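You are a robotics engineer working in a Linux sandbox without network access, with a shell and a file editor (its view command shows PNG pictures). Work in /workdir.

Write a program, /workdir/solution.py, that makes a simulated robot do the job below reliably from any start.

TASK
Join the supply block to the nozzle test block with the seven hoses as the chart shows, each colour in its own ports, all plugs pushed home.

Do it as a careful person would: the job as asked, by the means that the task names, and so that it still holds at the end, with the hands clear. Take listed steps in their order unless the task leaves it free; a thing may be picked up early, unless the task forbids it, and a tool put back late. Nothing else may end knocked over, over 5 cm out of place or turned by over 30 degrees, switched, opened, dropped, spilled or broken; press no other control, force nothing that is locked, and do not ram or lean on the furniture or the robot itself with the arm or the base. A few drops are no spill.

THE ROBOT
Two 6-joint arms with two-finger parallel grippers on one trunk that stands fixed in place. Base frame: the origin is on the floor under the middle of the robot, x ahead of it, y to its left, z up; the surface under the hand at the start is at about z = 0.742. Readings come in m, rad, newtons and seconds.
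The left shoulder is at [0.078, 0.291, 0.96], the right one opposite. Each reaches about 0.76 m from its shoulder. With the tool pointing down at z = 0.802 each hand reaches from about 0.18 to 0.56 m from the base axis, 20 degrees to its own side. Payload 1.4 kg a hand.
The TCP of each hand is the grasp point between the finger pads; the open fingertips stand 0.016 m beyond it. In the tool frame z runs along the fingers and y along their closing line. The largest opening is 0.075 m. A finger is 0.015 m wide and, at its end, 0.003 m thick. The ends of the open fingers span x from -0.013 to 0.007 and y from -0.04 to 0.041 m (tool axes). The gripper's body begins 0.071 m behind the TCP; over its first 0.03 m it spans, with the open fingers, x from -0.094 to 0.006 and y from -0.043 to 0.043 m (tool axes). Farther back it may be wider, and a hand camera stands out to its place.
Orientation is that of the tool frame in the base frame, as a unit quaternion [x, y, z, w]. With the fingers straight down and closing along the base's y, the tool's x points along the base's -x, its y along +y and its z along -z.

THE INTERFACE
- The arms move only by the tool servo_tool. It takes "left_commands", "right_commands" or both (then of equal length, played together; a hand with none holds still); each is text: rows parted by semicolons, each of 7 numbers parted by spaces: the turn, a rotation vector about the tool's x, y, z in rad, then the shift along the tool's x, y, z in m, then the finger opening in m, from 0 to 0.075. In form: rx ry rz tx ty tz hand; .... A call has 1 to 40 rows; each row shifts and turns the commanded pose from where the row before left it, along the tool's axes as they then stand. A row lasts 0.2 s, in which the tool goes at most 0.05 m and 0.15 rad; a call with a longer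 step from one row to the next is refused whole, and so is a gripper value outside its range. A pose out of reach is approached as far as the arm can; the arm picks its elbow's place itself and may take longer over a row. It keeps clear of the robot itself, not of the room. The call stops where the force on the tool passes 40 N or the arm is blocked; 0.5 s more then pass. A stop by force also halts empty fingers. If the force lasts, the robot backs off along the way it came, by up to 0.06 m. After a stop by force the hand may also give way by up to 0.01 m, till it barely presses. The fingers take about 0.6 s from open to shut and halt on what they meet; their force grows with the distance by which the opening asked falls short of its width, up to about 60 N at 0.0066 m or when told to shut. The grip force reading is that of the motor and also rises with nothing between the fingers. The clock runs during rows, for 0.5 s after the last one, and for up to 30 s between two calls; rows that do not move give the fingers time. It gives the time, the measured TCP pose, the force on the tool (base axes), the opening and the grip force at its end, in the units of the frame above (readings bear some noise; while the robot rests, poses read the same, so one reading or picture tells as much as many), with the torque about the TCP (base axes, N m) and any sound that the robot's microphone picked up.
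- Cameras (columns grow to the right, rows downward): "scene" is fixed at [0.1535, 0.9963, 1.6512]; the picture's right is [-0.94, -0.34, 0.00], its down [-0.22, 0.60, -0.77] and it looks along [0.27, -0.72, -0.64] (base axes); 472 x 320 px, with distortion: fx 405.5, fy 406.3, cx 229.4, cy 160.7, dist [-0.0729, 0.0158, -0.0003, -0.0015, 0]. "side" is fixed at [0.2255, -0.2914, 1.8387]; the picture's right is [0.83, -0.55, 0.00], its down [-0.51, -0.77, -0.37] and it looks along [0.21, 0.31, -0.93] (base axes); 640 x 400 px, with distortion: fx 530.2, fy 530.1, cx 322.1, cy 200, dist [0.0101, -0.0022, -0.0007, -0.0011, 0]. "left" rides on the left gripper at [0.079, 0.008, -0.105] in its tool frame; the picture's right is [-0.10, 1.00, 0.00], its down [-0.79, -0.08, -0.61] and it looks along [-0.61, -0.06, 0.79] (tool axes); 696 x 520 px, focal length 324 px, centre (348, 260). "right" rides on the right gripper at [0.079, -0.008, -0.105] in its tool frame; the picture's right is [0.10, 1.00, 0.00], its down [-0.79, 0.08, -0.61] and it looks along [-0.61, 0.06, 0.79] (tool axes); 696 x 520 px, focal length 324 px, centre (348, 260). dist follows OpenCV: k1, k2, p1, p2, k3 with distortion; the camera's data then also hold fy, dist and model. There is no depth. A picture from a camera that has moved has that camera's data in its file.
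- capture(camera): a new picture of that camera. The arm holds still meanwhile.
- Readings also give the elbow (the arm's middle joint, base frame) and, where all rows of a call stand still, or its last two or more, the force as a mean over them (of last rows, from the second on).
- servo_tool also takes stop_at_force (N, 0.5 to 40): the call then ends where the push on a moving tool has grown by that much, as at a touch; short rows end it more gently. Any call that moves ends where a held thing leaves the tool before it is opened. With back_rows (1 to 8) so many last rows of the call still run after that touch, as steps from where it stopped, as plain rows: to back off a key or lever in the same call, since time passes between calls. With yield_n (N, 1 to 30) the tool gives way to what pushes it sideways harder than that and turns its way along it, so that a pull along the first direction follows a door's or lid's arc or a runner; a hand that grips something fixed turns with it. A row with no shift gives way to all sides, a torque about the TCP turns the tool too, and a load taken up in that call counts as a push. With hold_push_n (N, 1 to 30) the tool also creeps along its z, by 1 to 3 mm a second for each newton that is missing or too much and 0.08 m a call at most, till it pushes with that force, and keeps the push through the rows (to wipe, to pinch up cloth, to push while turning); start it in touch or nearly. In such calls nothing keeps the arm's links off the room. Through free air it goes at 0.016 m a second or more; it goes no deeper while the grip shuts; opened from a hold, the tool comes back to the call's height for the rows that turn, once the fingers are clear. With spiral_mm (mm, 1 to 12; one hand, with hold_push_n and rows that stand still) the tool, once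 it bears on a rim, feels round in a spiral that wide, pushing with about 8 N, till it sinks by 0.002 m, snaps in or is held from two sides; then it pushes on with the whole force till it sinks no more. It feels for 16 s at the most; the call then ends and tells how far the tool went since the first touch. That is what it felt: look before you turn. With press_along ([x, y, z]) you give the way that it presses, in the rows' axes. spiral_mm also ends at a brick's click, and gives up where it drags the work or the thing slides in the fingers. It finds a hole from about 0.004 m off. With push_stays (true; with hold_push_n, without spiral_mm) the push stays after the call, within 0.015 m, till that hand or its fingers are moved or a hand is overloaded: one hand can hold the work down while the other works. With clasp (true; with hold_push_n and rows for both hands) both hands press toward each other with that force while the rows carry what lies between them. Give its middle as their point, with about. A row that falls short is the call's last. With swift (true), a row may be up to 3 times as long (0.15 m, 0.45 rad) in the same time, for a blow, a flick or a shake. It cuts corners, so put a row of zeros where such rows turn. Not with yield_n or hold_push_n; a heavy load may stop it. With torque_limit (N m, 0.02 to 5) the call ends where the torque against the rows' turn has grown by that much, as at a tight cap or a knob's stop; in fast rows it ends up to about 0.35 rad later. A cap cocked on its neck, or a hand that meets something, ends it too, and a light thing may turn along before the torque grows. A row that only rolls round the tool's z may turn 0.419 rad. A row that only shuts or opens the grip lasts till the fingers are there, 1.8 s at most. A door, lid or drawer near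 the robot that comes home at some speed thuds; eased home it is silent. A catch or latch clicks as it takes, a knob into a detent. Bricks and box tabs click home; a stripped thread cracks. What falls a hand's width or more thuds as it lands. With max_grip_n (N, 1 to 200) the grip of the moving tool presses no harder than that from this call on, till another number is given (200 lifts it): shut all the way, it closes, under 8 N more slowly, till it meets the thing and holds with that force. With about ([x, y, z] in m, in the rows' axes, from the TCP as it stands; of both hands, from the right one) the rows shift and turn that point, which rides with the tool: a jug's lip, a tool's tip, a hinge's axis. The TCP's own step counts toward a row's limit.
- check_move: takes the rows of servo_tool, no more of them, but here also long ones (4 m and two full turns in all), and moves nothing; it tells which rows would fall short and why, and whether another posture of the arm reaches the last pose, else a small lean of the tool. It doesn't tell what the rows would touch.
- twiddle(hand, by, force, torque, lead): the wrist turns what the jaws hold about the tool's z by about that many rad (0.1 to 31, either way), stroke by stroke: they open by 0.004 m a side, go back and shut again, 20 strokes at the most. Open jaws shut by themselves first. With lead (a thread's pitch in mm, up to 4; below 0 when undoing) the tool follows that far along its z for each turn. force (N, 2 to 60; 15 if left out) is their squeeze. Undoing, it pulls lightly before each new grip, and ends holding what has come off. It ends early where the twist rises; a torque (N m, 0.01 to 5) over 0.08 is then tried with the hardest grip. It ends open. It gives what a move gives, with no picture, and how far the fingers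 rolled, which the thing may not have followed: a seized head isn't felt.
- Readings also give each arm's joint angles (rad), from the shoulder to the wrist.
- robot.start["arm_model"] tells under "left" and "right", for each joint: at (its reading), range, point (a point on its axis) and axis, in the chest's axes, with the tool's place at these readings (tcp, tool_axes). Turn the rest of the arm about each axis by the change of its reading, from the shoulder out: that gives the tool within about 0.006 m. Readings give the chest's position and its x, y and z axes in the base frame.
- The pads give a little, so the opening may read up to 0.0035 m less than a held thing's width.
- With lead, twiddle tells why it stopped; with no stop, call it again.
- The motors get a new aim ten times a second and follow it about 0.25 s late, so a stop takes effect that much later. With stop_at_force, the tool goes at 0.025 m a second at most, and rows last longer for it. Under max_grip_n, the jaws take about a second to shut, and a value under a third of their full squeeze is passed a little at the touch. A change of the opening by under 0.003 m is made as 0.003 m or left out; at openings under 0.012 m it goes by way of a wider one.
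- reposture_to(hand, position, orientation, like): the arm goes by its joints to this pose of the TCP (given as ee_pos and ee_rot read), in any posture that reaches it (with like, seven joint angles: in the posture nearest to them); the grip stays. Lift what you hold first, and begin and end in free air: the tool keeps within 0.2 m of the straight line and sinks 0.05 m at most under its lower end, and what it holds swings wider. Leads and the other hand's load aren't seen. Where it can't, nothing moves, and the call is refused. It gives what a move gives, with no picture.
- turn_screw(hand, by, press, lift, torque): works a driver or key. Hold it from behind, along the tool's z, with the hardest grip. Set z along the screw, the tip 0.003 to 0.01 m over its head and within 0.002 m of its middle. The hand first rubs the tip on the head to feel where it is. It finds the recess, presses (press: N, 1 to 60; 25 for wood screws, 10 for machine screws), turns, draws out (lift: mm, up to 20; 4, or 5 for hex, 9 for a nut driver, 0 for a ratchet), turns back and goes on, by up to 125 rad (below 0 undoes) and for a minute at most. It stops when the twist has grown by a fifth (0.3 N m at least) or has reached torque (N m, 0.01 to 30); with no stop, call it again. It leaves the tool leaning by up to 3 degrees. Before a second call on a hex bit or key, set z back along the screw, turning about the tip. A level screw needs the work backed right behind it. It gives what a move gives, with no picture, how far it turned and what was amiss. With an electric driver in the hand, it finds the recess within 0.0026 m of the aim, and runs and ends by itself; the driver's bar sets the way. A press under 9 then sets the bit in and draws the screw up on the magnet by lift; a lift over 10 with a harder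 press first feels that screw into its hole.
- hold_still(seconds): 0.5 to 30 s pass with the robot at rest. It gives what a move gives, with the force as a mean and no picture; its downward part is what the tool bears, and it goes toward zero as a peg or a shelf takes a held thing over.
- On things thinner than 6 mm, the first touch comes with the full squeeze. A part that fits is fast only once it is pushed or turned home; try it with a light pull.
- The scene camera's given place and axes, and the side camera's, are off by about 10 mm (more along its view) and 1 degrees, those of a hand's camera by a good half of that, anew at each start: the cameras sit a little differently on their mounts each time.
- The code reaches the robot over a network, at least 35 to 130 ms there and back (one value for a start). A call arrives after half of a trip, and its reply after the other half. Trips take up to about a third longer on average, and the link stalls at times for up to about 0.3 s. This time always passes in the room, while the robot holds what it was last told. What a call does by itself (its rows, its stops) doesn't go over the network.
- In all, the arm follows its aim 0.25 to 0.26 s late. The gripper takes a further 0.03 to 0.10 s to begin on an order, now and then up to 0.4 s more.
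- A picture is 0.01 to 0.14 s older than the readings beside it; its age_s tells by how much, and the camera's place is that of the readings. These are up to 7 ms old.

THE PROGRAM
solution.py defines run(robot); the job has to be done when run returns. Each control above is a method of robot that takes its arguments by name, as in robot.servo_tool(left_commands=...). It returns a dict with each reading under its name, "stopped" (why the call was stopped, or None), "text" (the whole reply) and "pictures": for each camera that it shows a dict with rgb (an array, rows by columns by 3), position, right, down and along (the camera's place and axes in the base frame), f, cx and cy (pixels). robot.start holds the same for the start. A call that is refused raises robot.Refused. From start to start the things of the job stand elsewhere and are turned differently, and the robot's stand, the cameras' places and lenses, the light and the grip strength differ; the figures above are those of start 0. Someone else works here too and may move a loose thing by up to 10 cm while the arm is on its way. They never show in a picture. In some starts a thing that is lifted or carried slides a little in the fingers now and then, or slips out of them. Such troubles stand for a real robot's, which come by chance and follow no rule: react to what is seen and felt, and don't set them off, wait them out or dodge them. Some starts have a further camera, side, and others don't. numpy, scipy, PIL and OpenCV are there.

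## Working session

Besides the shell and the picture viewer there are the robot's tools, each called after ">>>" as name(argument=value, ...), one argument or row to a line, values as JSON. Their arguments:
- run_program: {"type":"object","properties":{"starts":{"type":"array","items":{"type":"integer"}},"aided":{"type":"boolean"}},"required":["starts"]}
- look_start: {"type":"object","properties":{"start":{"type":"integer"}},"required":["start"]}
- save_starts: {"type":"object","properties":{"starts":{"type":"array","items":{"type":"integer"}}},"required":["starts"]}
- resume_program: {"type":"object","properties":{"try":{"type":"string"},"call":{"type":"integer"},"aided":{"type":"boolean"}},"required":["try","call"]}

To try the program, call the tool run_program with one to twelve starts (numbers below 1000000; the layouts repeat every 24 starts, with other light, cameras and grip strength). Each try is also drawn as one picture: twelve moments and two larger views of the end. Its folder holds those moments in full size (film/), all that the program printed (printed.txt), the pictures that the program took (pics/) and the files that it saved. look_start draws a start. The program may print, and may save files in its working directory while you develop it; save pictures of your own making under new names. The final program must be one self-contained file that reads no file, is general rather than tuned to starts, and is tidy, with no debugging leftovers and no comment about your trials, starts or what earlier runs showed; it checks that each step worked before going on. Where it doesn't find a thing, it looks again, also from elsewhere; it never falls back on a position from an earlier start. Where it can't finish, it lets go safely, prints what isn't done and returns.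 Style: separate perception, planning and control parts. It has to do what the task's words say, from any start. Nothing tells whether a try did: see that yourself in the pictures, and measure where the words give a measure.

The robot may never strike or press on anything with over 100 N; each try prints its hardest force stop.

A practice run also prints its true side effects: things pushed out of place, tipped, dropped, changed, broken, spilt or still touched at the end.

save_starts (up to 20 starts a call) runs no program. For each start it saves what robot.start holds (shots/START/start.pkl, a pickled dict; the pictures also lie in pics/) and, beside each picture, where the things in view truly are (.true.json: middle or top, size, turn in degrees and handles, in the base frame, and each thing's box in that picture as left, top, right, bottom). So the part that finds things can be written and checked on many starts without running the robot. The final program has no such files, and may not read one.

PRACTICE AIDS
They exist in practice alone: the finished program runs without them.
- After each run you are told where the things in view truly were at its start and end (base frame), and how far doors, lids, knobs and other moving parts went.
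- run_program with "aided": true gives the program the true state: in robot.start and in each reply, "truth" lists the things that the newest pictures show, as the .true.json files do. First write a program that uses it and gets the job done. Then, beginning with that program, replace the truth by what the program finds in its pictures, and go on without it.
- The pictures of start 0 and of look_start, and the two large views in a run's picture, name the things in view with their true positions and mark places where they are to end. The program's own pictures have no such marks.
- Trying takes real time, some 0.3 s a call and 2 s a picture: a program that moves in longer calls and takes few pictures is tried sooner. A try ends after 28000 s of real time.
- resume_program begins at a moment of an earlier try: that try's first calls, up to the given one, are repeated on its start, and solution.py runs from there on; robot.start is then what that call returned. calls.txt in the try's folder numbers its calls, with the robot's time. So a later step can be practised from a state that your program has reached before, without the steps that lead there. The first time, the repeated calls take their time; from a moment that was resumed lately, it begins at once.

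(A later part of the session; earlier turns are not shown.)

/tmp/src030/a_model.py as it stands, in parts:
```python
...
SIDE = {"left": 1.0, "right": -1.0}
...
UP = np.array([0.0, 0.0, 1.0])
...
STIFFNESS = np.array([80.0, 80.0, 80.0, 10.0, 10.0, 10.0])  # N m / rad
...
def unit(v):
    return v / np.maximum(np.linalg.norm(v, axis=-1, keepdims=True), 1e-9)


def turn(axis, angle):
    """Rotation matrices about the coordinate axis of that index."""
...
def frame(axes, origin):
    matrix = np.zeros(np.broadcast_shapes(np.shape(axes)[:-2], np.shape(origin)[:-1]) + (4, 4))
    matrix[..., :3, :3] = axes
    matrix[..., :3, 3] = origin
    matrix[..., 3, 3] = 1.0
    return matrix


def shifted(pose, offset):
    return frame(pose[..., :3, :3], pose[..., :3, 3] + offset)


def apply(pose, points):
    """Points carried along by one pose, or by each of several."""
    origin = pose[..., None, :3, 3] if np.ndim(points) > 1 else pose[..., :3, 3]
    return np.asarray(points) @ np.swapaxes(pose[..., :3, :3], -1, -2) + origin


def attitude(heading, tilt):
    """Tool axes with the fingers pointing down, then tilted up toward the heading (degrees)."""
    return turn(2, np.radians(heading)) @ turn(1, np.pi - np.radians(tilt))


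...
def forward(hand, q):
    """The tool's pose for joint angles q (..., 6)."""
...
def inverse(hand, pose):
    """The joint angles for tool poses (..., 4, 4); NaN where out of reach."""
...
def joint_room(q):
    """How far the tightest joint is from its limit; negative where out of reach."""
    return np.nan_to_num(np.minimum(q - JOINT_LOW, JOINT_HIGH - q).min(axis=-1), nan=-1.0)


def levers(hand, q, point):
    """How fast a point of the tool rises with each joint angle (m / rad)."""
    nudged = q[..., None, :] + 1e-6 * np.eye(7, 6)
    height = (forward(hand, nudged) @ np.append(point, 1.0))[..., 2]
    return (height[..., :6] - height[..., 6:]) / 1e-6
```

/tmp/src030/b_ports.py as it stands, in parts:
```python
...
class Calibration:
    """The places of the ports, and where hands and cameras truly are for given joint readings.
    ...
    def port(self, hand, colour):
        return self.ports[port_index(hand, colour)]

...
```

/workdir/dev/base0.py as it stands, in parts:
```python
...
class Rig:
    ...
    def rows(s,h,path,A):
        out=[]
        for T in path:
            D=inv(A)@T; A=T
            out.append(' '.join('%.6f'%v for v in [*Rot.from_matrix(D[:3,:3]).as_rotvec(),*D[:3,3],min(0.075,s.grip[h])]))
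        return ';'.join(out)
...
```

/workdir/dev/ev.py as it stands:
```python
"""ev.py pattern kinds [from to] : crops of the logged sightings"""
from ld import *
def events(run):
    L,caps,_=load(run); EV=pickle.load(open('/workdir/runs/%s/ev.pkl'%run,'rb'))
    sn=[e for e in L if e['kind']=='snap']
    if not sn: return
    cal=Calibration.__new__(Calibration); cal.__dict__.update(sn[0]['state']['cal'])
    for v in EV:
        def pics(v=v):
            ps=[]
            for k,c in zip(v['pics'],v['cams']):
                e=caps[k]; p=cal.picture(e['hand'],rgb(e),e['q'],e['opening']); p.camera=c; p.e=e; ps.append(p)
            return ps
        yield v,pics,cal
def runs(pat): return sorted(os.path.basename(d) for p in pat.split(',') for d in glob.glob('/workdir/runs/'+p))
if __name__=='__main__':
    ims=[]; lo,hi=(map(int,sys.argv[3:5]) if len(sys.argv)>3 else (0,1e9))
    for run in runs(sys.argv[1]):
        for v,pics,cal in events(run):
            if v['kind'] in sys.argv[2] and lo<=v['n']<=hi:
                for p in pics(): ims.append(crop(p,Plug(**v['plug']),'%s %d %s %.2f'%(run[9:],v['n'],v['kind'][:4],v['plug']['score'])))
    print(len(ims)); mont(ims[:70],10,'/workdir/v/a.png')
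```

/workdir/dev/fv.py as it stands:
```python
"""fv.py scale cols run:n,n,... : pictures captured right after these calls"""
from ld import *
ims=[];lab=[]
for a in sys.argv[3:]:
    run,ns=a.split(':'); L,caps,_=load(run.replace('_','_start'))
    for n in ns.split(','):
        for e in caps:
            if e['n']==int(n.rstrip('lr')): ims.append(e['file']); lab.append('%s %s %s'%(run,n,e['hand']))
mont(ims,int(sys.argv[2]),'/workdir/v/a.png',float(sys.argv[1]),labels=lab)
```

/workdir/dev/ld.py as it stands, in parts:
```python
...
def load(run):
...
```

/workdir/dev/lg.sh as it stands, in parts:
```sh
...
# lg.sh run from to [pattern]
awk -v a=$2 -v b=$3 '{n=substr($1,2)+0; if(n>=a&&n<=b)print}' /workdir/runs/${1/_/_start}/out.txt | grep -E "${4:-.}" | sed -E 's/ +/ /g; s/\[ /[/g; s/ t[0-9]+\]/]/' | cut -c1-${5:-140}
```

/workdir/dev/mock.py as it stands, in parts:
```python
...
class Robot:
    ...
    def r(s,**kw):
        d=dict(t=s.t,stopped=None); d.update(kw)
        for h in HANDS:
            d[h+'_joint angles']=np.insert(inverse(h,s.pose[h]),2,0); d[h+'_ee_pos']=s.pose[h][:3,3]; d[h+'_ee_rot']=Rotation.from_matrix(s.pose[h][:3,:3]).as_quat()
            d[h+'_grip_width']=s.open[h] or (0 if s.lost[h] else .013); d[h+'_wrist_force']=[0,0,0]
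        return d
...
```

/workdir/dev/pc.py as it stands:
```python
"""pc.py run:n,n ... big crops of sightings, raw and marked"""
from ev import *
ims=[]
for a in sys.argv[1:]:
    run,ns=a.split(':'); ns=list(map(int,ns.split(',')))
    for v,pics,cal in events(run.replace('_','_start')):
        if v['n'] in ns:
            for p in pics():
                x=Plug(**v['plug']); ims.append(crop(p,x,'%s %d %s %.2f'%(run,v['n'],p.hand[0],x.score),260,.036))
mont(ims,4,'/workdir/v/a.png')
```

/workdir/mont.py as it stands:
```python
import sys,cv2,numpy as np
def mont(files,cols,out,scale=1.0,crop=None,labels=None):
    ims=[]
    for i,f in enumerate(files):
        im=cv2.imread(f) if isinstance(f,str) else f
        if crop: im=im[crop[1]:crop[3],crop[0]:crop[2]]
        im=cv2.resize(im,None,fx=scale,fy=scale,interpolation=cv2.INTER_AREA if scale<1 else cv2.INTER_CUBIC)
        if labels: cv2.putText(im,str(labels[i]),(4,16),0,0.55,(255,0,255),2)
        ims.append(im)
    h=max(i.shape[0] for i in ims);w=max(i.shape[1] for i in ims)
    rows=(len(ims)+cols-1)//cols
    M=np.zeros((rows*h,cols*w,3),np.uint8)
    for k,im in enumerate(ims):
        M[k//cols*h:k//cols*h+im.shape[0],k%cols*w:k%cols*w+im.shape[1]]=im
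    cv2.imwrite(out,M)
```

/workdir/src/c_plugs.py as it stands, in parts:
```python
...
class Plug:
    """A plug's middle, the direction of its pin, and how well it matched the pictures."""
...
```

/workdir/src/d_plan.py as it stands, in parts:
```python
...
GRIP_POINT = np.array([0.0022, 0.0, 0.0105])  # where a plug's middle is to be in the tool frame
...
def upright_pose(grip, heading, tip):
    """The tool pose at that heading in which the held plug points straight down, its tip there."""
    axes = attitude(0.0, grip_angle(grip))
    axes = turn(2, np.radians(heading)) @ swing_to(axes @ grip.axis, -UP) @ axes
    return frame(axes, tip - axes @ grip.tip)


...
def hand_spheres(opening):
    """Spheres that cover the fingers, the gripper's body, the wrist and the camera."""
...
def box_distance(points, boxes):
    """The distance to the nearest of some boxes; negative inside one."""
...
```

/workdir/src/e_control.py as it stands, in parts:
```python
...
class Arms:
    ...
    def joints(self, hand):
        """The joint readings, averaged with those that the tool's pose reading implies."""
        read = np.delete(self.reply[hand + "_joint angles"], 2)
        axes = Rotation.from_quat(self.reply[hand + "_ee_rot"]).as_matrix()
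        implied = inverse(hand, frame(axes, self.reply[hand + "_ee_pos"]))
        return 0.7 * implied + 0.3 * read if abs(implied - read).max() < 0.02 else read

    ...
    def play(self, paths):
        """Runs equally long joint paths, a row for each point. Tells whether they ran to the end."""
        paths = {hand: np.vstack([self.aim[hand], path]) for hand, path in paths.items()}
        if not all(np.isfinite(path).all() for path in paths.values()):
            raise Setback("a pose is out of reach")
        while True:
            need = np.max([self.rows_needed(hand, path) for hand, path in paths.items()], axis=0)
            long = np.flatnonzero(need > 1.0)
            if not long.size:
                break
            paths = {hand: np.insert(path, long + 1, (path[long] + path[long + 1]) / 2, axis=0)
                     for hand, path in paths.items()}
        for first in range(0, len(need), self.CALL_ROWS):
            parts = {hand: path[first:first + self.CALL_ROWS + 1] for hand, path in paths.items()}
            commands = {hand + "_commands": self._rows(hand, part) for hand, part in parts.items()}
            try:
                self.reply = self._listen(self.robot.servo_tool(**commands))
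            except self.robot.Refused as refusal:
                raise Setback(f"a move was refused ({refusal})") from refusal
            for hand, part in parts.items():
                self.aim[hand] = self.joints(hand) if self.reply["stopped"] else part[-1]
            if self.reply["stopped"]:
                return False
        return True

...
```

```bash
cd /workdir/dev && export OMP_NUM_THREADS=1 && python3 pc.py 031_53:119,123 031_54:576,585 031_55:285,289 031_59:340,346 && cp ../v/a.png ../v/b.png && python3 fv.py 0.6 3 031_50:331,332,336 031_59:339,340,345 031_55:284,285 031_53:123
```

```text
(no output)
```

View /workdir/v/b.png

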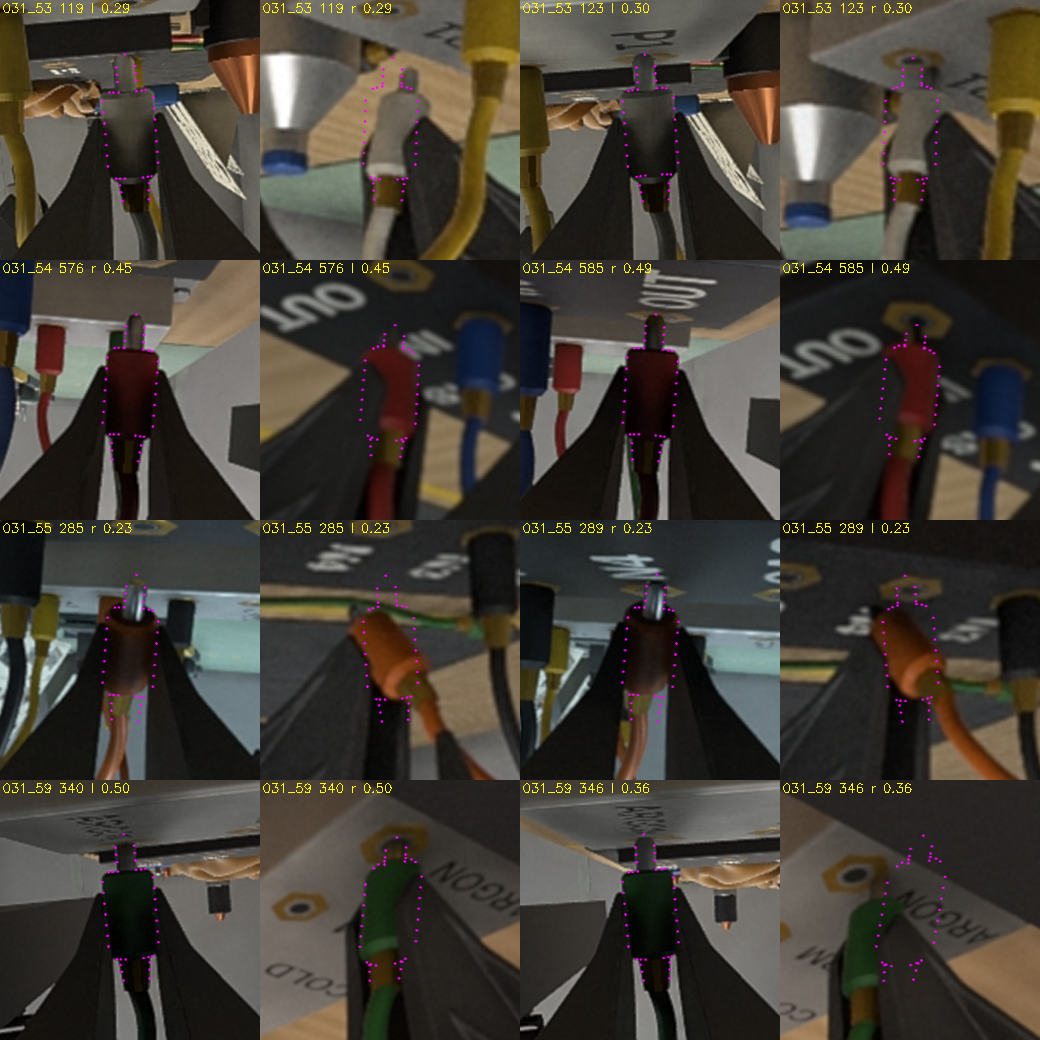

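View /workdir/v/a.png

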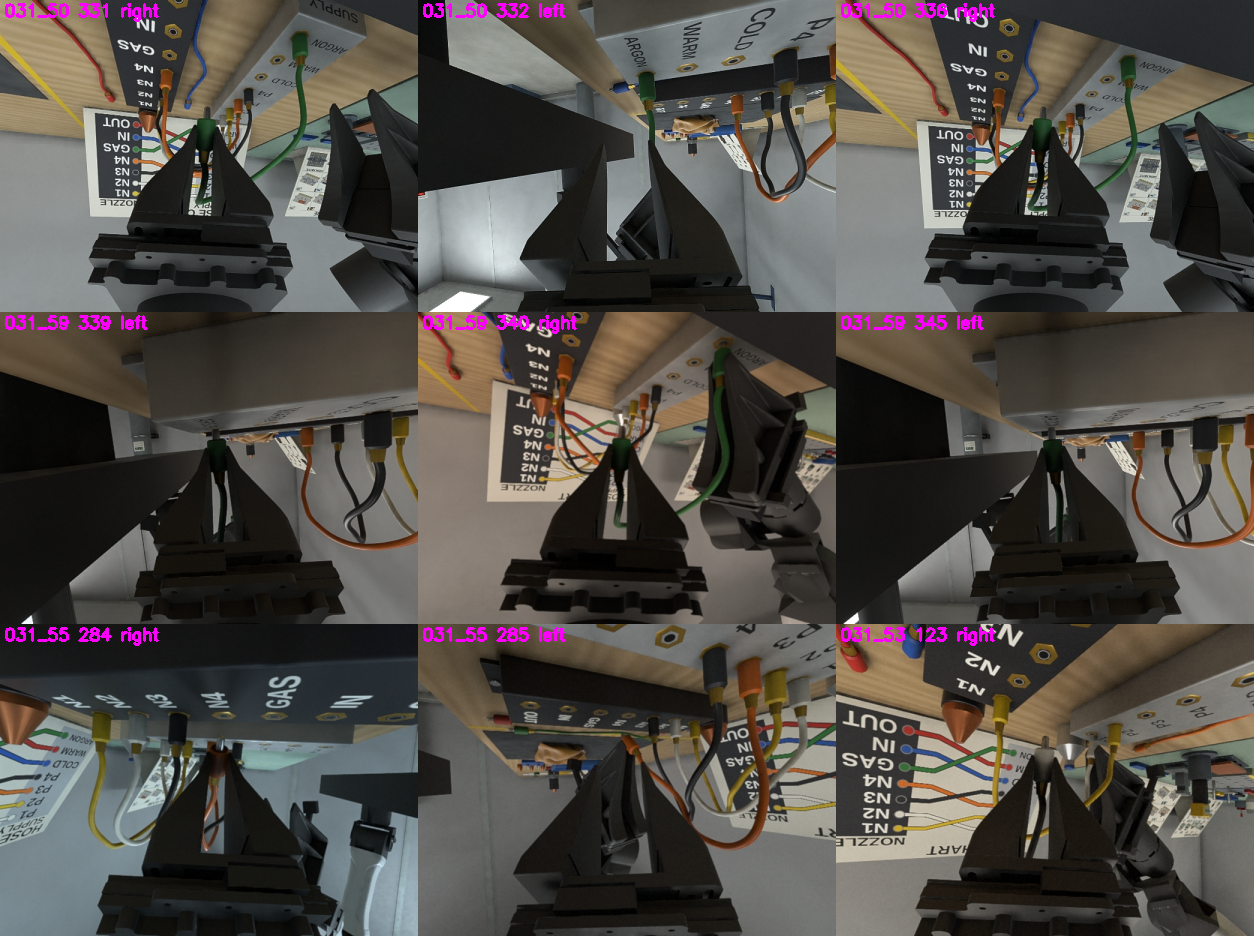

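```bash
cd /workdir/dev && export OMP_NUM_THREADS=1 && cat > rd.py <<'E'
"""rd.py run from to hand"""
from ld import *
L,_,_=load(sys.argv[1].replace('_','_start')); h=sys.argv[4]; prev=None
for e in L:
    if 'r' in e and int(sys.argv[2])<=e['n']<=int(sys.argv[3]) and e['kind']!='capture':
        r=e['r']; rows=e['kw'].get(h+'_commands','')
        print(e['n'],'t%.1f'%r['t'],rows.count(';')+bool(rows),np.round(r[h+'_ee_pos'],3),np.round(np.delete(r[h+'_joint angles'],2),2),np.round(r[h+'_wrist_force']),'w%.4f'%r[h+'_grip_width'],str(r['stopped'] or '')[:50])
E
python3 rd.py 031_50 326 345 right; python3 rd.py 031_59 333 350 left; sed -n '331,334p' ../runs/031_start50/calls.txt | cut -c1-200; python3 - <<'E'
import pickle
L=pickle.load(open('/workdir/runs/031_start50/log.pkl','rb'))
e=[e for e in L if e.get('n')==330 and 'r' in e][0]; print({k:v for k,v in e['r'].items() if k!='truth'})
E
```

```text
326 t554.6 0 [ 0.235 -0.19   0.891] [ 0.78 -0.52  2.61  0.6   2.    0.65] [-0.  0.  1.] w0.0130 
327 t555.3 0 [ 0.235 -0.189  0.891] [ 0.78 -0.52  2.61  0.6   2.    0.65] [ 0. -1.  1.] w0.0130 
328 t556.3 0 [ 0.235 -0.19   0.891] [ 0.78 -0.52  2.61  0.6   2.    0.65] [ 0. -1.  0.] w0.0130 
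329 t558.6 0 [ 0.235 -0.19   0.891] [ 0.78 -0.52  2.61  0.6   2.    0.65] [1. 0. 0.] w0.0130 
330 t561.0 29 [ 0.247 -0.195  0.895] [ 0.62 -0.62  2.67  0.48  1.79  0.32] [ 0.  2. -1.] w0.0130 
333 t565.0 40 [ 0.247 -0.195  0.895] [ 0.62 -0.62  2.67  0.48  1.79  0.32] [0. 1. 0.] w0.0130 
334 t566.2 7 [ 0.245 -0.194  0.892] [ 0.61 -0.62  2.68  0.48  1.78  0.32] [-1.  1. -0.] w0.0130 
335 t567.9 7 [ 0.238 -0.194  0.875] [ 0.63 -0.62  2.74  0.42  1.78  0.34] [0. 0. 1.] w0.0130 
338 t569.6 2 [ 0.254 -0.194  0.899] [ 0.61 -0.64  2.68  0.45  1.79  0.3 ] [-2.  0. -2.] w0.0130 
339 t570.6 13 [ 0.25  -0.195  0.903] [ 0.62 -0.65  2.66  0.49  1.8   0.31] [ 1. -1.  0.] w0.0130 
340 t572.6 7 [ 0.232 -0.182  0.879] [ 0.7  -0.63  2.73  0.44  1.8   0.41] [ 3. -1.  2.] w0.0130 
343 t574.1 2 [ 0.252 -0.193  0.904] [ 0.63 -0.65  2.66  0.48  1.82  0.32] [-2.  0. -2.] w0.0130 
344 t576.4 0 [ 0.252 -0.193  0.904] [ 0.63 -0.65  2.66  0.48  1.82  0.32] [-0. -1. -1.] w0.0130 
345 t577.4 9 [ 0.252 -0.195  0.908] [ 0.63 -0.65  2.65  0.51  1.82  0.32] [-1. -0. -1.] w0.0130 
334 t591.3 21 [0.245 0.111 0.826] [ 0.36  0.01  2.77 -0.12  0.63 -1.03] [4. 0. 0.] w0.0120 
337 t594.0 7 [0.245 0.111 0.823] [ 0.35  0.04  2.78 -0.16  0.61 -1.05] [-1.  0.  1.] w0.0120 
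338 t596.0 7 [0.244 0.111 0.807] [ 0.35  0.13  2.8  -0.27  0.61 -1.04] [ 3. -1.  1.] w0.0120 
341 t598.5 14 [0.239 0.114 0.8  ] [ 0.35  0.14  2.81 -0.26  0.63 -1.06] [-1. -7. 18.] w0.0120 
342 t599.5 2 [0.242 0.113 0.809] [ 0.38  0.08  2.78 -0.18  0.67 -1.05] [ 4. -9.  3.] w0.0120 
343 t601.6 7 [0.241 0.118 0.808] [ 0.36  0.07  2.78 -0.14  0.68 -1.04] [ 5. -2.  8.] w0.0120 
344 t603.6 7 [0.235 0.12  0.802] [ 0.33  0.12  2.8  -0.2   0.62 -1.04] [ 1.  4. 30.] w0.0120 
347 t605.3 2 [0.24  0.118 0.808] [ 0.36  0.07  2.78 -0.14  0.67 -1.04] [ 2. -1.  6.] w0.0120 
348 t607.5 8 [0.24  0.119 0.808] [ 0.35  0.08  2.81 -0.2   0.65 -1.04] [ 0.  4. 16.] w0.0120 
349 t610.0 7 [0.242 0.115 0.812] [ 0.3   0.13  2.83 -0.31  0.54 -1.03] [-2.  2.  3.] w0.0120 stopped in row 7 (left hand): the force on the too
350 t612.4 9 [0.234 0.13  0.83 ] [ 0.26 -0.04  2.79  0.02  0.57 -1.1 ] [-2.  0.  1.] w0.0120 
331 561.0 s capture
332 561.1 s capture
333 565.0 s servo_tool
334 566.2 s servo_tool
{'stopped': None, 't': 561.0, 'left_ee_pos': [0.2419, -0.0457, 0.8571], 'left_ee_rot': [0.697, 0.552, -0.346, 0.3], 'left_wrist_force': [1.4, -0.7, 0.2], 'left_wrist_torque': [0.01, 0.06, -0.05], 'left_grip_width': 0.0303, 'left_grasp_force': 0.1, 'left_joint angles': [0.869, 0.22, 0.0, 2.346, -0.15, 0.888, -0.663], 'left_elbow': [0.11, 0.241, 1.2181], 'right_ee_pos': [0.2473, -0.1948, 0.8948], 'right_ee_rot': [-0.109, 0.943, 0.04, 0.313], 'right_wrist_force': [0.0, 1.6, -0.8], 'right_wrist_torque': [-0.04, 0.01, -0.03], 'right_grip_width': 0.013, 'right_grasp_force': 53.6, 'right_joint angles': [0.62, -0.623, 0.0, 2.67, 0.485, 1.792, 0.319], 'right_elbow': [-0.0489, -0.3782, 1.1741], 'right hand out of reach, approached as far as the arm can': "row 6 (row 6: the arm would meet the robot's body; short by 0.004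 m and 0.052 rad)", "left joints allow a turn about the tool's z of": [1.396, -2.793], "right joints allow a turn about the tool's z of": [1.92, 0.0], 'chest position': [-0.0001, -0.0, 0.9601], 'chest axes': [[1.0, 0.0, 0.0], [0.0, 1.0, 0.0], [0.0, 0.0, 1.0]], 'stops so far': '3, the hardest at 40 N'}
```

```bash
cd /workdir/dev && export OMP_NUM_THREADS=1 && grep -H "out of reach, app" ../runs/02[6-9]*/out.txt ../runs/03*/out.txt | sed -E 's/..\/runs\///; s/\/out.txt//; s/out of reach, approached as far as the arm can//; s/ +/ /g' | cut -c1-190 | awk -F: '{c[$1]++; if(c[$1]<=7)print}' | head -50
```

```text
(no output)
```

```bash
cd /workdir/dev && export OMP_NUM_THREADS=1 && cat > oor.py <<'E'
from ev import *
K=Counter()
for run in runs(sys.argv[1]):
    try: L,_,_=load(run)
    except Exception: continue
    c=0
    for e in L:
        for k,v in e.get('r',{}).items():
            K[k]+=1
            if 'out of reach' in k:
                h=k.split()[0]; q=np.delete(e['r'][h+'_joint angles'],2); c+=1
                if c<6: print(run[:3],run[9:],e['n'],h[0],len(e['kw'].get(h+'_commands','').split(';')),v[:110],q.round(2),'cam',apply(forward(h,q),[.086,0,-.114]).round(3))
print([k for k in K if not k.startswith(('left_','right_'))])
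E
python3 oor.py '02[5-9]*,03*' | cut -c1-420 | head -50
```

```text
027 43 6 l 11 row 9 (row 9: the arm would meet the robot's body; short by 0.018 m and 0.035 rad) [-0.17 -0.5   2.52  1.22  0.86 -1.61] cam [0.175 0.385 0.942]
028 40 70 r 24 row 8 (row 8: the arm would meet the other arm; short by 0.005 m and 0.035 rad) [ 0.7  -0.18  2.14  0.29  1.22 -0.19] cam [ 0.25  -0.147  1.001]
028 40 72 r 15 row 1 (row 1: the arm would meet the other arm; short by 0.01 m and 0.035 rad) [ 0.69 -0.18  2.14  0.29  1.22 -0.19] cam [ 0.25  -0.148  1.001]
028 40 74 r 15 row 1 (row 1: the arm would meet the other arm; short by 0.01 m and 0.035 rad) [ 0.69 -0.18  2.14  0.29  1.22 -0.19] cam [ 0.25  -0.148  1.001]
028 40 76 r 15 row 1 (row 1: the arm would meet the other arm; short by 0.01 m and 0.035 rad) [ 0.69 -0.18  2.14  0.29  1.22 -0.19] cam [ 0.25  -0.148  1.001]
028 40 78 r 16 row 1 (row 1: the arm would meet the other arm; short by 0.01 m and 0.035 rad) [ 0.69 -0.18  2.14  0.29  1.22 -0.19] cam [ 0.25  -0.148  1.001]
031 50 330 r 29 row 6 (row 6: the arm would meet the robot's body; short by 0.004 m and 0.052 rad) [ 0.62 -0.62  2.67  0.48  1.79  0.32] cam [ 0.114 -0.227  0.935]
031 50 333 r 40 row 14 (row 14: the arm would meet the robot's body; short by 0.003 m and 0.052 rad) [ 0.62 -0.62  2.67  0.48  1.79  0.32] cam [ 0.114 -0.227  0.934]
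031 50 334 r 7 row 3 (row 3: the arm would meet the robot's body; short by 0.01 m and 0.035 rad) [ 0.61 -0.62  2.68  0.48  1.78  0.32] cam [ 0.112 -0.228  0.933]
031 50 335 r 7 row 6 (row 6: the arm would meet the robot's body; short by 0.004 m and 0.017 rad) [ 0.63 -0.62  2.74  0.42  1.78  0.34] cam [ 0.106 -0.228  0.917]
031 50 339 r 13 row 2 (row 2: the arm would meet the robot's body; short by 0.011 m and 0.017 rad) [ 0.62 -0.65  2.66  0.49  1.8   0.31] cam [ 0.116 -0.228  0.938]
031 53 196 l 1 row 1 (row 1: the arm can't take that pose from this posture; short by 0.0 m and 0.07 rad) [ 0.33  1.09  1.09  0.43  0.68 -0.96] cam [0.563 0.155 0.79 ]
031 53 537 l 40 row 27 (row 27: the arm would meet the other arm; short by 0.013 m and 0.07 rad) [ 1.16  0.73  1.28  0.72  1.76 -1.43] cam [ 0.37  -0.074  1.007]
031 53 564 l 40 row 27 (row 27: the arm would meet the other arm; short by 0.012 m and 0.052 rad) [ 1.17  0.74  1.26  0.73  1.76 -1.43] cam [ 0.369 -0.078  1.009]
031 59 341 l 14 row 5 (row 5: the arm would meet the robot's body; short by 0.006 m and 0.017 rad) [ 0.35  0.14  2.81 -0.26  0.63 -1.06] cam [0.248 0.256 0.787]
031 59 344 l 7 row 7 (row 7: the arm would meet the robot's body; short by 0.008 m and 0.035 rad) [ 0.33  0.12  2.8  -0.2   0.62 -1.04] cam [0.239 0.262 0.79 ]
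031 59 359 l 14 row 6 (row 6: the arm would meet the robot's body; short by 0.012 m and 0.052 rad) [ 0.33  0.17  2.82 -0.3   0.59 -1.07] cam [0.248 0.256 0.782]
031 59 362 l 7 row 7 (row 7: the arm would meet the robot's body; short by 0.007 m and 0.035 rad) [ 0.33  0.18  2.82 -0.3   0.58 -1.07] cam [0.247 0.256 0.781]
031 59 427 l 14 row 4 (row 4: the arm would meet the robot's body; short by 0.006 m and 0.017 rad) [ 0.41  0.07  2.82 -0.26  0.72 -0.96] cam [0.242 0.256 0.799]
['stopped', 't', 'chest position', 'chest axes', 'truth', 'arm_model', "left joints allow a turn about the tool's z of", "right joints allow a turn about the tool's z of", 'taken', 'left hand out of reach, approached as far as the arm can', 'right hand out of reach, approached as far as the arm can', 'heard', 'stops so far', 'stopped in row 9 (left hand)', 'stopped in row 10 (left hand)', 'stopped in row 6 (right han
```

```bash
cd /workdir && python3 - <<'E'
s=open('src/a_model.py').read()+'''
import pickle,time
def run(robot):
    h="left"; r=robot.start
    P0=frame(Rotation.from_quat(r[h+"_ee_rot"]).as_matrix(),r[h+"_ee_pos"])
    rng=np.random.default_rng(int(r["right_ee_pos"][0]*1e4)); out=[]; t0=time.time()
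    while time.time()-t0<300:
        pa=frame(attitude(rng.uniform(-115,20),rng.uniform(-25,70)),[.36,rng.uniform(0,.36),rng.uniform(.74,1.0)])
        d=unit(np.array([-1,rng.normal()*.2,rng.normal()*.2]))
        poses=shifted(pa,np.linspace(0,.22,38)[:,None]*d); q=inverse(h,poses); ok=np.cumprod(joint_room(q)>.03).astype(bool)
        if ok.sum()<15: continue
        poses=poses[ok]; al=np.concatenate([P0[None],poses]); st=np.linalg.inv(al[:-1])@al[1:]
        rows=np.hstack([Rotation.from_matrix(st[:,:3,:3]).as_rotvec(),st[:,:3,3]])
        try: a=robot.check_move(left_commands=";".join(" ".join("%.6f"%v for v in (*x,.014)) for x in rows))
        except robot.Refused as e: a={"text":str(e)}
        out.append((q[ok],a["text"]))
    pickle.dump(out,open("cm.pkl","wb"))
'''
open('solution.py','w').write(s)
E
```

```text
(no output)
```

>>> run_program(
  starts=[0,10],
  aided=true,
)

```text
start 0: the program ran to its end; ended at 74 s after 817 calls; force stops 0; side effects: none; picture: runs/032_start0/film.png
truly, at the start (base frame, m): white hose middle [0.526, 0.238, 0.745]; white hose plug middle [0.38, 0.252, 0.747], turned 88.0 degrees; white hose plug middle [0.676, 0.235, 0.747], turned 87.0 degrees; yellow hose middle [0.452, 0.251, 0.744]; yellow hose plug middle [0.304, 0.249, 0.747], turned 91.0 degrees; yellow hose plug middle [0.6, 0.254, 0.747], turned 91.0 degrees; orange hose middle [0.542, 0.156, 0.744]; orange hose plug middle [0.394, 0.166, 0.747], turned 86.0 degrees; orange hose plug middle [0.69, 0.145, 0.747], turned 86.0 degrees; black hose middle [0.452, 0.142, 0.744]; black hose plug middle [0.305, 0.131, 0.747], turned 91.0 degrees; black hose plug middle [0.601, 0.136, 0.747], turned 91.0 degrees; blue hose middle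 [0.545, -0.198, 0.744]; blue hose plug middle [0.396, -0.199, 0.747], turned 90.0 degrees; blue hose plug middle [0.693, -0.198, 0.747], turned 90.0 degrees; red hose middle [0.479, -0.177, 0.747]
truly, at the end (base frame, m): white hose middle [0.526, 0.238, 0.745]; white hose plug middle [0.38, 0.252, 0.747], turned 88.0 degrees; white hose plug middle [0.676, 0.235, 0.747], turned 87.0 degrees; yellow hose middle [0.452, 0.251, 0.744]; yellow hose plug middle [0.304, 0.249, 0.747], turned 91.0 degrees; yellow hose plug middle [0.6, 0.254, 0.747], turned 91.0 degrees; orange hose middle [0.542, 0.156, 0.744]; orange hose plug middle [0.394, 0.166, 0.747], turned 86.0 degrees; orange hose plug middle [0.69, 0.145, 0.747], turned 86.0 degrees; black hose middle [0.452, 0.142, 0.744]; black hose plug middle [0.305, 0.131, 0.747], turned 91.0 degrees; black hose plug middle [0.601, 0.136, 0.747], turned 91.0 degrees; blue hose middle [0.545, -0.198, 0.744]; blue hose plug middle [0.396, -0.199, 0.747], turned 90.0 degrees; blue hose plug middle [0.693, -0.198, 0.747], turned 90.0 degrees; red hose middle [0.479, -0.177, 0.747]

start 10: the program ran to its end; ended at 42 s after 822 calls; force stops 0; side effects: none; picture: runs/032_start10/film.png
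truly, at the start (base frame, m): white hose middle [0.403, 0.277, 0.744]; white hose plug middle [0.255, 0.273, 0.747], turned 92.0 degrees; white hose plug middle [0.551, 0.281, 0.747], turned 92.0 degrees; yellow hose middle [0.424, 0.237, 0.744]; yellow hose plug middle [0.275, 0.232, 0.747], turned 92.0 degrees; yellow hose plug middle [0.572, 0.241, 0.747], turned 92.0 degrees; orange hose middle [0.416, 0.19, 0.744]; orange hose plug middle [0.268, 0.196, 0.747], turned 88.0 degrees; orange hose plug middle [0.564, 0.184, 0.747], turned 88.0 degrees; black hose middle [0.429, 0.147, 0.744]; black hose plug middle [0.28, 0.14, 0.747], turned 92.0 degrees; black hose plug middle [0.577, 0.153, 0.747], turned 92.0 degrees; blue hose middle [0.385, -0.176, 0.744]; blue hose plug middle [0.237, -0.174, 0.747], turned 89.0 degrees; blue hose plug middle [0.533, -0.178, 0.747], turned 89.0 degrees; red hose middle [0.412, -0.209, 0.744]
truly, at the end (base frame, m): white hose middle [0.403, 0.277, 0.744]; white hose plug middle [0.255, 0.273, 0.747], turned 92.0 degrees; white hose plug middle [0.551, 0.281, 0.747], turned 92.0 degrees; yellow hose middle [0.424, 0.237, 0.744]; yellow hose plug middle [0.275, 0.232, 0.747], turned 92.0 degrees; yellow hose plug middle [0.572, 0.241, 0.747], turned 92.0 degrees; orange hose middle [0.416, 0.19, 0.744]; orange hose plug middle [0.268, 0.196, 0.747], turned 88.0 degrees; orange hose plug middle [0.564, 0.184, 0.747], turned 88.0 degrees; black hose middle [0.429, 0.147, 0.744]; black hose plug middle [0.28, 0.14, 0.747], turned 92.0 degrees; black hose plug middle [0.577, 0.153, 0.747], turned 92.0 degrees; blue hose middle [0.385, -0.176, 0.744]; blue hose plug middle [0.237, -0.174, 0.747], turned 89.0 degrees; blue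 hose plug middle [0.533, -0.178, 0.747], turned 89.0 degrees; red hose middle [0.412, -0.209, 0.744]
```

```bash
cd /workdir && python3 - <<'E'
import pickle,glob
for f in glob.glob('runs/032*/cm.pkl'):
    o=pickle.load(open(f,'rb')); print(len(o))
    for q,t in o[:4]: print(len(q),t[:420])
E
```

```text
822
35 every row is in reach
38 every row is in reach
20 left hand would fall short: row 9, 10, 11, 12, 13, 14, 15, 16, 17, 18, 19, 20 (row 9: the arm would meet the robot's body; short by 0.004 m and 0.0 rad; no clear posture reaches the last pose from here; it does with the tool turned by [-0.052, 0.262, 0.0] rad about the base axes)
38 left hand would fall short: row 38 (row 38: the arm would meet the robot's body; short by 0.004 m and 0.0 rad; no clear posture reaches the last pose from here; it does with the tool turned by [-0.052, 0.175, -0.192] rad about the base axes)
817
38 left hand would fall short: row 34, 35, 36, 37, 38 (row 34: the arm would meet the robot's body; short by 0.008 m and 0.0 rad; no clear posture reaches the last pose from here)
38 left hand would fall short: row 36, 37, 38 (row 36: the arm would meet the robot's body; short by 0.006 m and 0.0 rad; no clear posture reaches the last pose from here; it does with the tool turned by [0.052, 0.209, -0.14] rad about the base axes)
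38 left hand would fall short: row 30, 31, 32, 33, 34, 35, 36, 37, 38 (row 30: the arm would meet the robot's body; short by 0.004 m and 0.0 rad; no clear posture reaches the last pose from here)
38 left hand would fall short: row 29, 30, 31, 32, 33, 34, 35, 36, 37, 38 (row 29: the arm would meet the robot's body; short by 0.004 m and 0.0 rad; no clear posture reaches the last pose from here)
```

```bash
cd /workdir/dev && export OMP_NUM_THREADS=1 && cat > cm.py <<'E'
from ld import *
import re
B=[];F=[];W=Counter()
for f in glob.glob('../runs/032*/cm.pkl'):
    for q,t in pickle.load(open(f,'rb')):
        m=re.search(r'\(row (\d+): ([^;]*);',t)
        if not m: F.append(q[-1]); W[t[:30]]+=1; continue
        k=int(m[1]); W[m[2],k>1]+=1
        if k>1 and 'body' in m[2]: B.append(q[k-2])
B=np.array(B);F=np.array(F); print(W)
def model(x,q,parts=False):
    P=forward('left',q); S=x[:20].reshape(5,4)
    pts=apply(P,S[:,:3]); wrist=apply(P,[-0.044,0,-0.1664]); pitch=q[:,1:4].sum(1)
    d=(turn(2,-q[:,0])@turn(1,pitch))[:,:,2]
    pts=np.concatenate([pts,(wrist-x[20]*d)[:,None]],1); r=np.append(S[:,3],x[21])
    plate=box_distance(pts,[([-1,-1,x[22]],[.162,1,x[23]])])
    sh=np.hypot(np.maximum(np.linalg.norm(pts[...,:2]-[.06,.3],axis=-1)-x[24],0),np.maximum(pts[...,2]-x[25],0))
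    D=np.stack([plate,sh],-1)-r[:,None]
    return D if parts else D.min((1,2))
if __name__=='__main__':
  x0=np.array([.08,0,-.11,.04, -.044,0,-.1664,.055, -.044,0,-.09,.06, -.08,0,-.08,.04, 0,0,-.07,.05, .0739,.05, .79,.862,.05,.98])
  def res(x): return np.concatenate([model(x,B)/.002,np.minimum(model(x,F),0)/.002,(x-x0)/.02])
  x=least_squares(res,x0,loss='soft_l1').x
  print(x[:20].reshape(5,4),x[20:]); m=model(x,B); print(np.percentile(m*1000,[0,1,5,25,50,75,95,99,100]),np.percentile(model(x,F)*1000,[0,1,5]))
  D=model(x,B,True); print(Counter(map(int,D.reshape(len(B),-1).argmin(1))))
  Q=np.array([[-0.17,-0.5,2.52,1.22,0.86,-1.61],[0.62,-0.62,2.67,0.48,1.79,0.32],[0.35,0.14,2.81,-0.26,0.63,-1.06],[0.33,0.18,2.82,-0.3,0.58,-1.07]]); print((model(x,Q,True).reshape(4,-1)*1000).round())
E
python3 cm.py
```

```text
Counter({("the arm would meet the robot's body", True): 1063, 'every row is in reach': 536, ('the arm would meet the other arm', True): 22, ('the arm would meet the other arm', False): 18})
[[ 0.0821  0.01   -0.1199  0.0211]
 [-0.0483  0.007  -0.1676  0.0387]
 [-0.025  -0.0217 -0.0579  0.0496]
 [-0.08    0.     -0.08    0.04  ]
 [-0.006  -0.0257  0.      0.024 ]] [0.0509 0.0498 0.7954 0.8549 0.0588 0.9953]
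[-27.3859 -15.9739  -8.2126  -2.727    0.0936   3.2239  10.4754  19.5169  59.0213] [-16.0843  -7.54    -0.4623]
Counter({4: 303, 0: 240, 8: 206, 1: 204, 5: 88, 2: 13, 9: 3, 11: 3, 10: 2, 3: 1})
[[ 74.  71. 179.  71.  69.   8. 133.  58.  39.  40. 214.  95.]
 [ 66.   6. 166.  76.  72. 101. 143. 133.  72. 146. 192.  71.]
 [ 75. 122.  77. 104.   7. 108.  54. 140.  27. 158.  81.  64.]
 [ 73. 120.  72. 102.   5. 105.  51. 136.  24. 157.  75.  62.]]
```

```bash
cd /workdir/dev && export OMP_NUM_THREADS=1 && cat > cm2.py <<'E'
from cm import *
def parts(x,q):
    P=forward('left',q); S=x[6:].reshape(-1,4); S=np.vstack([S,S*[1,-1,1,1]])
    pts=apply(P,S[:,:3]); wrist=apply(P,[-0.044,0,-0.1664]); d=(turn(2,-q[:,0])@turn(1,q[:,1:4].sum(1)))[:,:,2]
    pts=np.concatenate([pts,(wrist-x[0]*d)[:,None]],1); r=np.append(S[:,3],x[1])
    plate=box_distance(pts,[([-1,-1,x[2]],[.162,1,x[3]])])
    sh=np.hypot(np.maximum(np.linalg.norm(pts[...,:2]-[.06,.3],axis=-1)-x[4],0),np.maximum(pts[...,2]-x[5],0))
    return np.stack([plate,sh],-1)-r[:,None]
md=lambda x,q:parts(x,q).min((1,2))
Q=np.array([[-0.17,-0.5,2.52,1.22,0.86,-1.61],[0.62,-0.62,2.67,0.48,1.79,0.32],[0.35,0.14,2.81,-0.26,0.63,-1.06],[0.33,0.18,2.82,-0.3,0.58,-1.07]])
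if __name__=='__main__':
  rng=np.random.default_rng(0); R=[]
  for k in range(12):
    x0=np.array([.06,.05,.79,.862,.05,.99, .08,.01,-.12,.025, -.044,.005,-.1664,.04, -.06,.03,-.07,.04, 0,.03,-.06,.04, 0,.03,0,.02]); x0[6:]+=rng.normal(size=20)*.012
    def res(x): return np.concatenate([md(x,B)/.002,np.minimum(md(x,F),0)/.002,(x-x0)/.03])
    s=least_squares(res,x0,loss='soft_l1',max_nfev=40); R.append((s.cost,k,s.x))
  for c,_,x in sorted(R)[:2]:
    print(c,x[:6],'\n',x[6:].reshape(-1,4)); print(np.percentile(md(x,B)*1000,[0,1,5,25,50,75,95,99,100]),np.percentile(md(x,F)*1000,[0,1,5]),md(x,Q))
E
python3 cm2.py | tail -14
```

```text
36.027604311220955 [0.0789 0.     0.7988 0.8663 0.3291 1.0447] 
 [[ 0.007  -0.06   -0.0642  0.    ]
 [-0.0274 -0.003  -0.1658 -0.0113]
 [-0.0689 -0.0655 -0.0841 -0.0699]
 [-0.041  -0.0152 -0.0626  0.    ]
 [-0.0674 -0.1681  0.0303 -0.0682]]
[-0.453  -0.0003 -0.0003 -0.0003 -0.0002 -0.0002 -0.0002 -0.0002  0.1769] [-0.0003 -0.0003 -0.0002] [-0. -0. -0. -0.]
770.6608583043737 [0.0605 0.0001 0.7651 0.8686 0.07   1.1102] 
 [[ 0.1012 -0.0033 -0.1267  0.0002]
 [-0.0168  0.0365 -0.1839  0.0001]
 [-0.0773  0.0666 -0.0471  0.0001]
 [ 0.0083  0.0653 -0.0531  0.0001]
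 [-0.0012  0.0388 -0.0052  0.011 ]]
[-9.9888 -7.3225 -4.8729 -1.2579 -0.1827  1.8353  6.1427 10.0407 51.4067] [-9.1551 -3.7375 -0.1827] [-0.0001  0.0053  0.0142  0.0117]
```

```bash
cd /workdir/dev && export OMP_NUM_THREADS=1 && python3 - <<'E'
s=open('cm2.py').read()
s=s.replace("sh=np.hypot(np.maximum(np.linalg.norm(pts[...,:2]-[.06,.3],axis=-1)-x[4],0),np.maximum(pts[...,2]-x[5],0))","sh=np.hypot(np.linalg.norm(pts[...,:2]-[.06,.3],axis=-1),np.maximum(pts[...,2]-x[5],0))-x[4]")
s=s.replace("[0.33,0.18,2.82,-0.3,0.58,-1.07]])","[0.35,0.13,2.8,-0.27,0.61,-1.04]]); Q[3]-=24*levers('left',Q[3],np.array([.0207,0,.0213]))/STIFFNESS")
s+="\n  x=sorted(R)[0][2]; print(Q[3],forward('left',Q[3])[:3,3],(parts(x,Q)[3].T*1000).round())\n"
open('cm2.py','w').write(s)
E
python3 cm2.py | tail -18
```

```text
Counter({("the arm would meet the robot's body", True): 1063, 'every row is in reach': 536, ('the arm would meet the other arm', True): 22, ('the arm would meet the other arm', False): 18})
1436.5419421009326 [0.0593 0.0407 0.7883 0.8602 0.0607 0.9746] 
 [[ 0.0904  0.     -0.123   0.0109]
 [-0.0265  0.004  -0.1646  0.017 ]
 [-0.0473  0.0332 -0.0672  0.0365]
 [-0.0088  0.0431 -0.0534  0.0248]
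 [-0.0065  0.029  -0.0039  0.0212]]
[-22.5495 -17.8116  -7.6864  -2.6515   0.0728   2.8563   8.8554  14.7892  57.5331] [-14.0267  -6.2225  -0.4718] [ 0.0073  0.0138  0.01   -0.0293]
1480.0378874724363 [0.0596 0.0433 0.7916 0.8633 0.0606 0.978 ] 
 [[ 0.0877 -0.     -0.1253  0.0116]
 [-0.0449 -0.0005 -0.1889  0.0328]
 [-0.064   0.0334 -0.0718  0.0353]
 [-0.0125  0.0378 -0.0546  0.0296]
 [ 0.0029  0.0394  0.0006  0.0088]]
[-25.5108 -17.7316  -7.9449  -2.7224  -0.0594   3.0312   8.8252  14.6756  57.0057] [-19.3668  -6.6138  -0.6046] [ 0.0083  0.0136  0.0112 -0.0283]
[ 0.35    0.1962  2.8559 -0.0871  0.8692 -1.0351] [0.1934 0.1678 0.7544] [[ 18.  48.  41.  55.  48.  18.  42. -24. -29.   1.  74.]
 [ 60.  86. 120. 123. 129.  60.  78.  73.  59.  91.  54.]]
```

```bash
cd /workdir/dev && export OMP_NUM_THREADS=1 && cat > cm3.py <<'E'
from cm2 import *
BODY=[([-0.1,-0.46,0.79],[0.162,0.46,0.862]),([0,.245,0.8],[.115,.355,1.0]),([0,-.355,0.8],[.115,-.245,1.0])]
def gap(hand,q,op):
    p,r=hand_spheres(op); return box_distance(apply(forward(hand,q),p),BODY)-r
if __name__=='__main__':
  g=gap('left',B,.075); print(np.percentile(g.min(1)*1000,[0,1,5,25,50,75,95,99,100]).round())
  p,r=hand_spheres(.075)
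  for k,n in Counter(g.argmin(1)).most_common(12): print(p[k],n,np.percentile(g.min(1)[g.argmin(1)==k]*1000,[5,50,95]).round())
  q0=np.array([0.35,0.13,2.8,-0.27,0.61,-1.04]); l=levers('left',q0,np.array([.0207,0,.0213]))
  print(gap('left',Q[:2],.013).min(1),gap('left',q0-np.outer([0,10,22,26,33],l/STIFFNESS),.013).min(1))
  C=pickle.load(open('cal025.pkl','rb'))
  for s,hand,c in((35,'left','green'),(26,'right','red'),(26,'left','green'),(35,'right','red')):
    cal=Calibration.__new__(Calibration); cal.__dict__.update(C[s]); print(s,hand,cal.port(hand,c))
    grip=Plug(GRIP_POINT,turn(1,np.radians(57))@UP); H=np.arange(-125,-50,7.5)
    q=cal.joints(hand,upright_pose(grip,SIDE[hand]*H,cal.port(hand,c))); l=levers(hand,q,grip.tip); qp=q-34*l/STIFFNESS
    print(H); print('gap',(gap(hand,q,.013).min(1)*1000).round(),(gap(hand,qp,.013).min(1)*1000).round()); print('room',np.minimum(joint_room(q),joint_room(qp)).round(2)); print('lever',(l[:,3:].T*1000).round())
E
python3 cm3.py | tail -44
```

```text
Counter({("the arm would meet the robot's body", True): 1063, 'every row is in reach': 536, ('the arm would meet the other arm', True): 22, ('the arm would meet the other arm', False): 18})
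[-26. -17. -12.  -3.   0.   4.  12.  19.  52.]
[ 0.086  0.    -0.114] 459 [-13.   1.  14.]
[ 0.0075 -0.0685 -0.068 ] 164 [-9. -2.  7.]
[ 0.005  -0.0401  0.016 ] 42 [-1.  2.  6.]
[ 0.0072 -0.0649 -0.0575] 40 [-13.  -0.   2.]
[ 0.0056 -0.0472 -0.005 ] 36 [-4. -0.  3.]
[ 0.0066 -0.0578 -0.0365] 35 [-11.  -1.   3.]
[ 0.0053 -0.0437  0.0055] 34 [-1.  1.  5.]
[-0.093  -0.0525 -0.056 ] 30 [ 7. 12. 15.]
[ 0.0059 -0.0507 -0.0155] 28 [-2. -0.  3.]
[ 0.0069 -0.0614 -0.047 ] 23 [-2.  1.  4.]
[ 0.0063 -0.0543 -0.026 ] 22 [-4. -0.  4.]
[-0.044  0.    -0.166] 21 [-15. -12.  -1.]
[0.0262 0.0041] [ 0.038   0.0211 -0.003  -0.0114 -0.0221]
35 left [0.2364 0.1046 0.774 ]
[-125.  -117.5 -110.  -102.5  -95.   -87.5  -80.   -72.5  -65.   -57.5]
gap [ 66.  61.  54.  48.  40.  29.  17.   6.  -2. -20.] [ 40.  27.  14.  -0. -24. -34. -40. -42. -44. -46.]
room [ 0.1   0.3   0.46  0.32  0.19  0.07 -0.03 -0.11 -0.17 -0.2 ]
lever [[  43.   17.  -14.  -46.  -78. -108. -135. -159. -179. -193.]
 [-112. -119. -121. -116. -104.  -88.  -69.  -51.  -34.  -19.]
 [  -2.   -2.   -2.   -2.   -2.   -2.   -2.   -1.   -0.    1.]]
26 right [ 0.2529 -0.2172  0.774 ]
[-125.  -117.5 -110.  -102.5  -95.   -87.5  -80.   -72.5  -65.   -57.5]
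gap [83. 79. 72. 64. 55. 46. 34. 23. 14. -2.] [ 97.  85.  73.  61.  50.  39.  12. -20. -36. -40.]
room [-0.51 -0.41 -0.3  -0.17 -0.    0.19  0.32  0.18  0.05 -0.07]
lever [[ 140.  126.  111.   93.   72.   48.   19.  -13.  -46.  -78.]
 [ -67.  -77.  -87.  -98. -109. -119. -124. -123. -115.  -99.]
 [   2.    2.    2.    2.    3.    3.    3.    3.    3.    3.]]
26 left [ 0.2529 -0.0933  0.774 ]
[-125.  -117.5 -110.  -102.5  -95.   -87.5  -80.   -72.5  -65.   -57.5]
gap [73. 68. 61. 55. 46. 37. 25. 14.  4. -9.] [ 21.  11.   1.  -7. -14. -15. -26. -39. -50. -54.]
room [0.59 0.65 0.74 0.68 0.6  0.55 0.51 0.48 0.48 0.48]
lever [[ -66.  -95. -120. -141. -159. -174. -184. -190. -192. -189.]
 [-110.  -95.  -79.  -63.  -48.  -35.  -22.  -10.    2.   13.]
 [  -4.   -3.   -3.   -3.   -3.   -3.   -2.   -2.   -1.   -1.]]
35 right [ 0.2354 -0.0195  0.774 ]
[-125.  -117.5 -110.  -102.5  -95.   -87.5  -80.   -72.5  -65.   -57.5]
gap [ 70.  65.  58.  49.  40.  31.  19.   7.  -1. -16.] [ 30.  18.   7. -13. -31. -34. -37. -49. -56. -56.]
room [0.5  0.51 0.5  0.38 0.28 0.2  0.14 0.09 0.06 0.05]
lever [[ -11.  -42.  -72. -100. -125. -147. -166. -181. -191. -195.]
 [-130. -124. -112.  -96.  -79.  -62.  -46.  -32.  -18.   -5.]
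 [  -2.   -2.   -2.   -1.   -1.   -0.    0.    1.    1.    2.]]
```

```bash
cd /workdir && grep -l "spiral" runs/*/solution.py | cut -d/ -f2 | tr '\n' ' '; echo; grep -il "wiggle\|dither\|rub\|circle" runs/*/solution.py | cut -d/ -f2 | tr '\n' ' '; ls runs | cut -c1-3 | uniq -c | awk '{printf "%s:%s ",$2,$1}'
```

```text
011_start15 
014_start15 003:1 004:2 005:1 006:1 007:4 008:1 009:1 010:1 011:1 012:1 013:2 014:1 015:1 016:1 017:1 018:1 019:1 020:1 021:1 022:1 023:1 024:1 025:12 026:4 027:12 028:4 029:6 030:4 031:12 032:2 
```

```bash
cd /workdir && grep -n -B3 -A3 "spiral" runs/011_start15/solution.py | cut -c1-200 | head -20; cat runs/011_start15/printed.txt runs/011_start15/out.txt 2>/dev/null | cut -c1-260 | head -14; echo ------; grep -in -B2 -A6 "wiggle\|dither\|rub\|circle" runs/014_start15/solution.py | cut -c1-200 | head -40; cat runs/014_start15/printed.txt runs/014_start15/out.txt 2>/dev/null | cut -c1-200 | head -24
```

```text
114-    g.grip[h]=0
115-    d=g.tcp(h)[:3,:3].T@att(-45,-4)[:,2]
116-    print(d)
117:    step(g,g.cmd[h],rest=2,hold_push_n=20,spiral_mm=5,press_along=d.tolist())
118-    g.shot(h); print(g.r['text'])
[0.8333 0.0144 0.5526]
STOPPED stopped in row 3 (left hand): it sank and bears again, or is held from two sides; the commanded pose is now the measured one
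 left t72 p [0.4022, 0.0566, 0.8193] err [0. 0. 0.] [0. 0. 0.] F [-1.1, 2.1, 2.0] w 0.0122 53.1 {'the left tool went since the first touch': [-0.0011, -0.0009, -0.0061], 'stopped in row 3 (left hand)': 'it sank and bears again, or is held from two sides; the c
    white [([0.423, 0.055, 0.793], 22.0, 7), ([0.613, -0.019, 0.756], 115.0, 46)]
t: 72.2
left_ee_pos: [0.4022, 0.0566, 0.8193]
left_ee_rot: [0.327, 0.77, -0.19, 0.513]
left_wrist_force: [-1.1, 2.1, 2.0]
left_mean force: [-4.48, 3.12, 11.0]
left_wrist_torque: [0.05, 0.02, -0.05]
left_grip_width: 0.0122
left_grasp_force: 53.1
left_joint angles: [0.56, 0.468, 0.0, 2.592, -1.07, 1.393, -0.127]
left_elbow: [0.1779, 0.2261, 1.1959]
------
115-    g.move({h:T0},joint=True)
116-    rng=np.random.default_rng(0);last=ik(h,T0)
117:    for name in ['plain','ff','uni','dither']:
118-        for i in range(10):
119-            T=pose(np.eye(3),rng.normal(size=3)*.0015)@T0; q=ik(h,T)
120-            if name=='plain': Q=[q]
121-            if name=='ff': Q=[q+np.sign(q-last)*FR]
122-            if name=='uni': Q=[q-FR*np.array([3,2,4,2,2,3]),q]
123:            if name=='dither': Q=[q+a*FR for a in (2.5,-2.1,1.7,-1.3,.9,0)]
124-            last=q
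125-            play(g,{h:Q}); g.shot(h,name); g.log[-1]['T']=T
```

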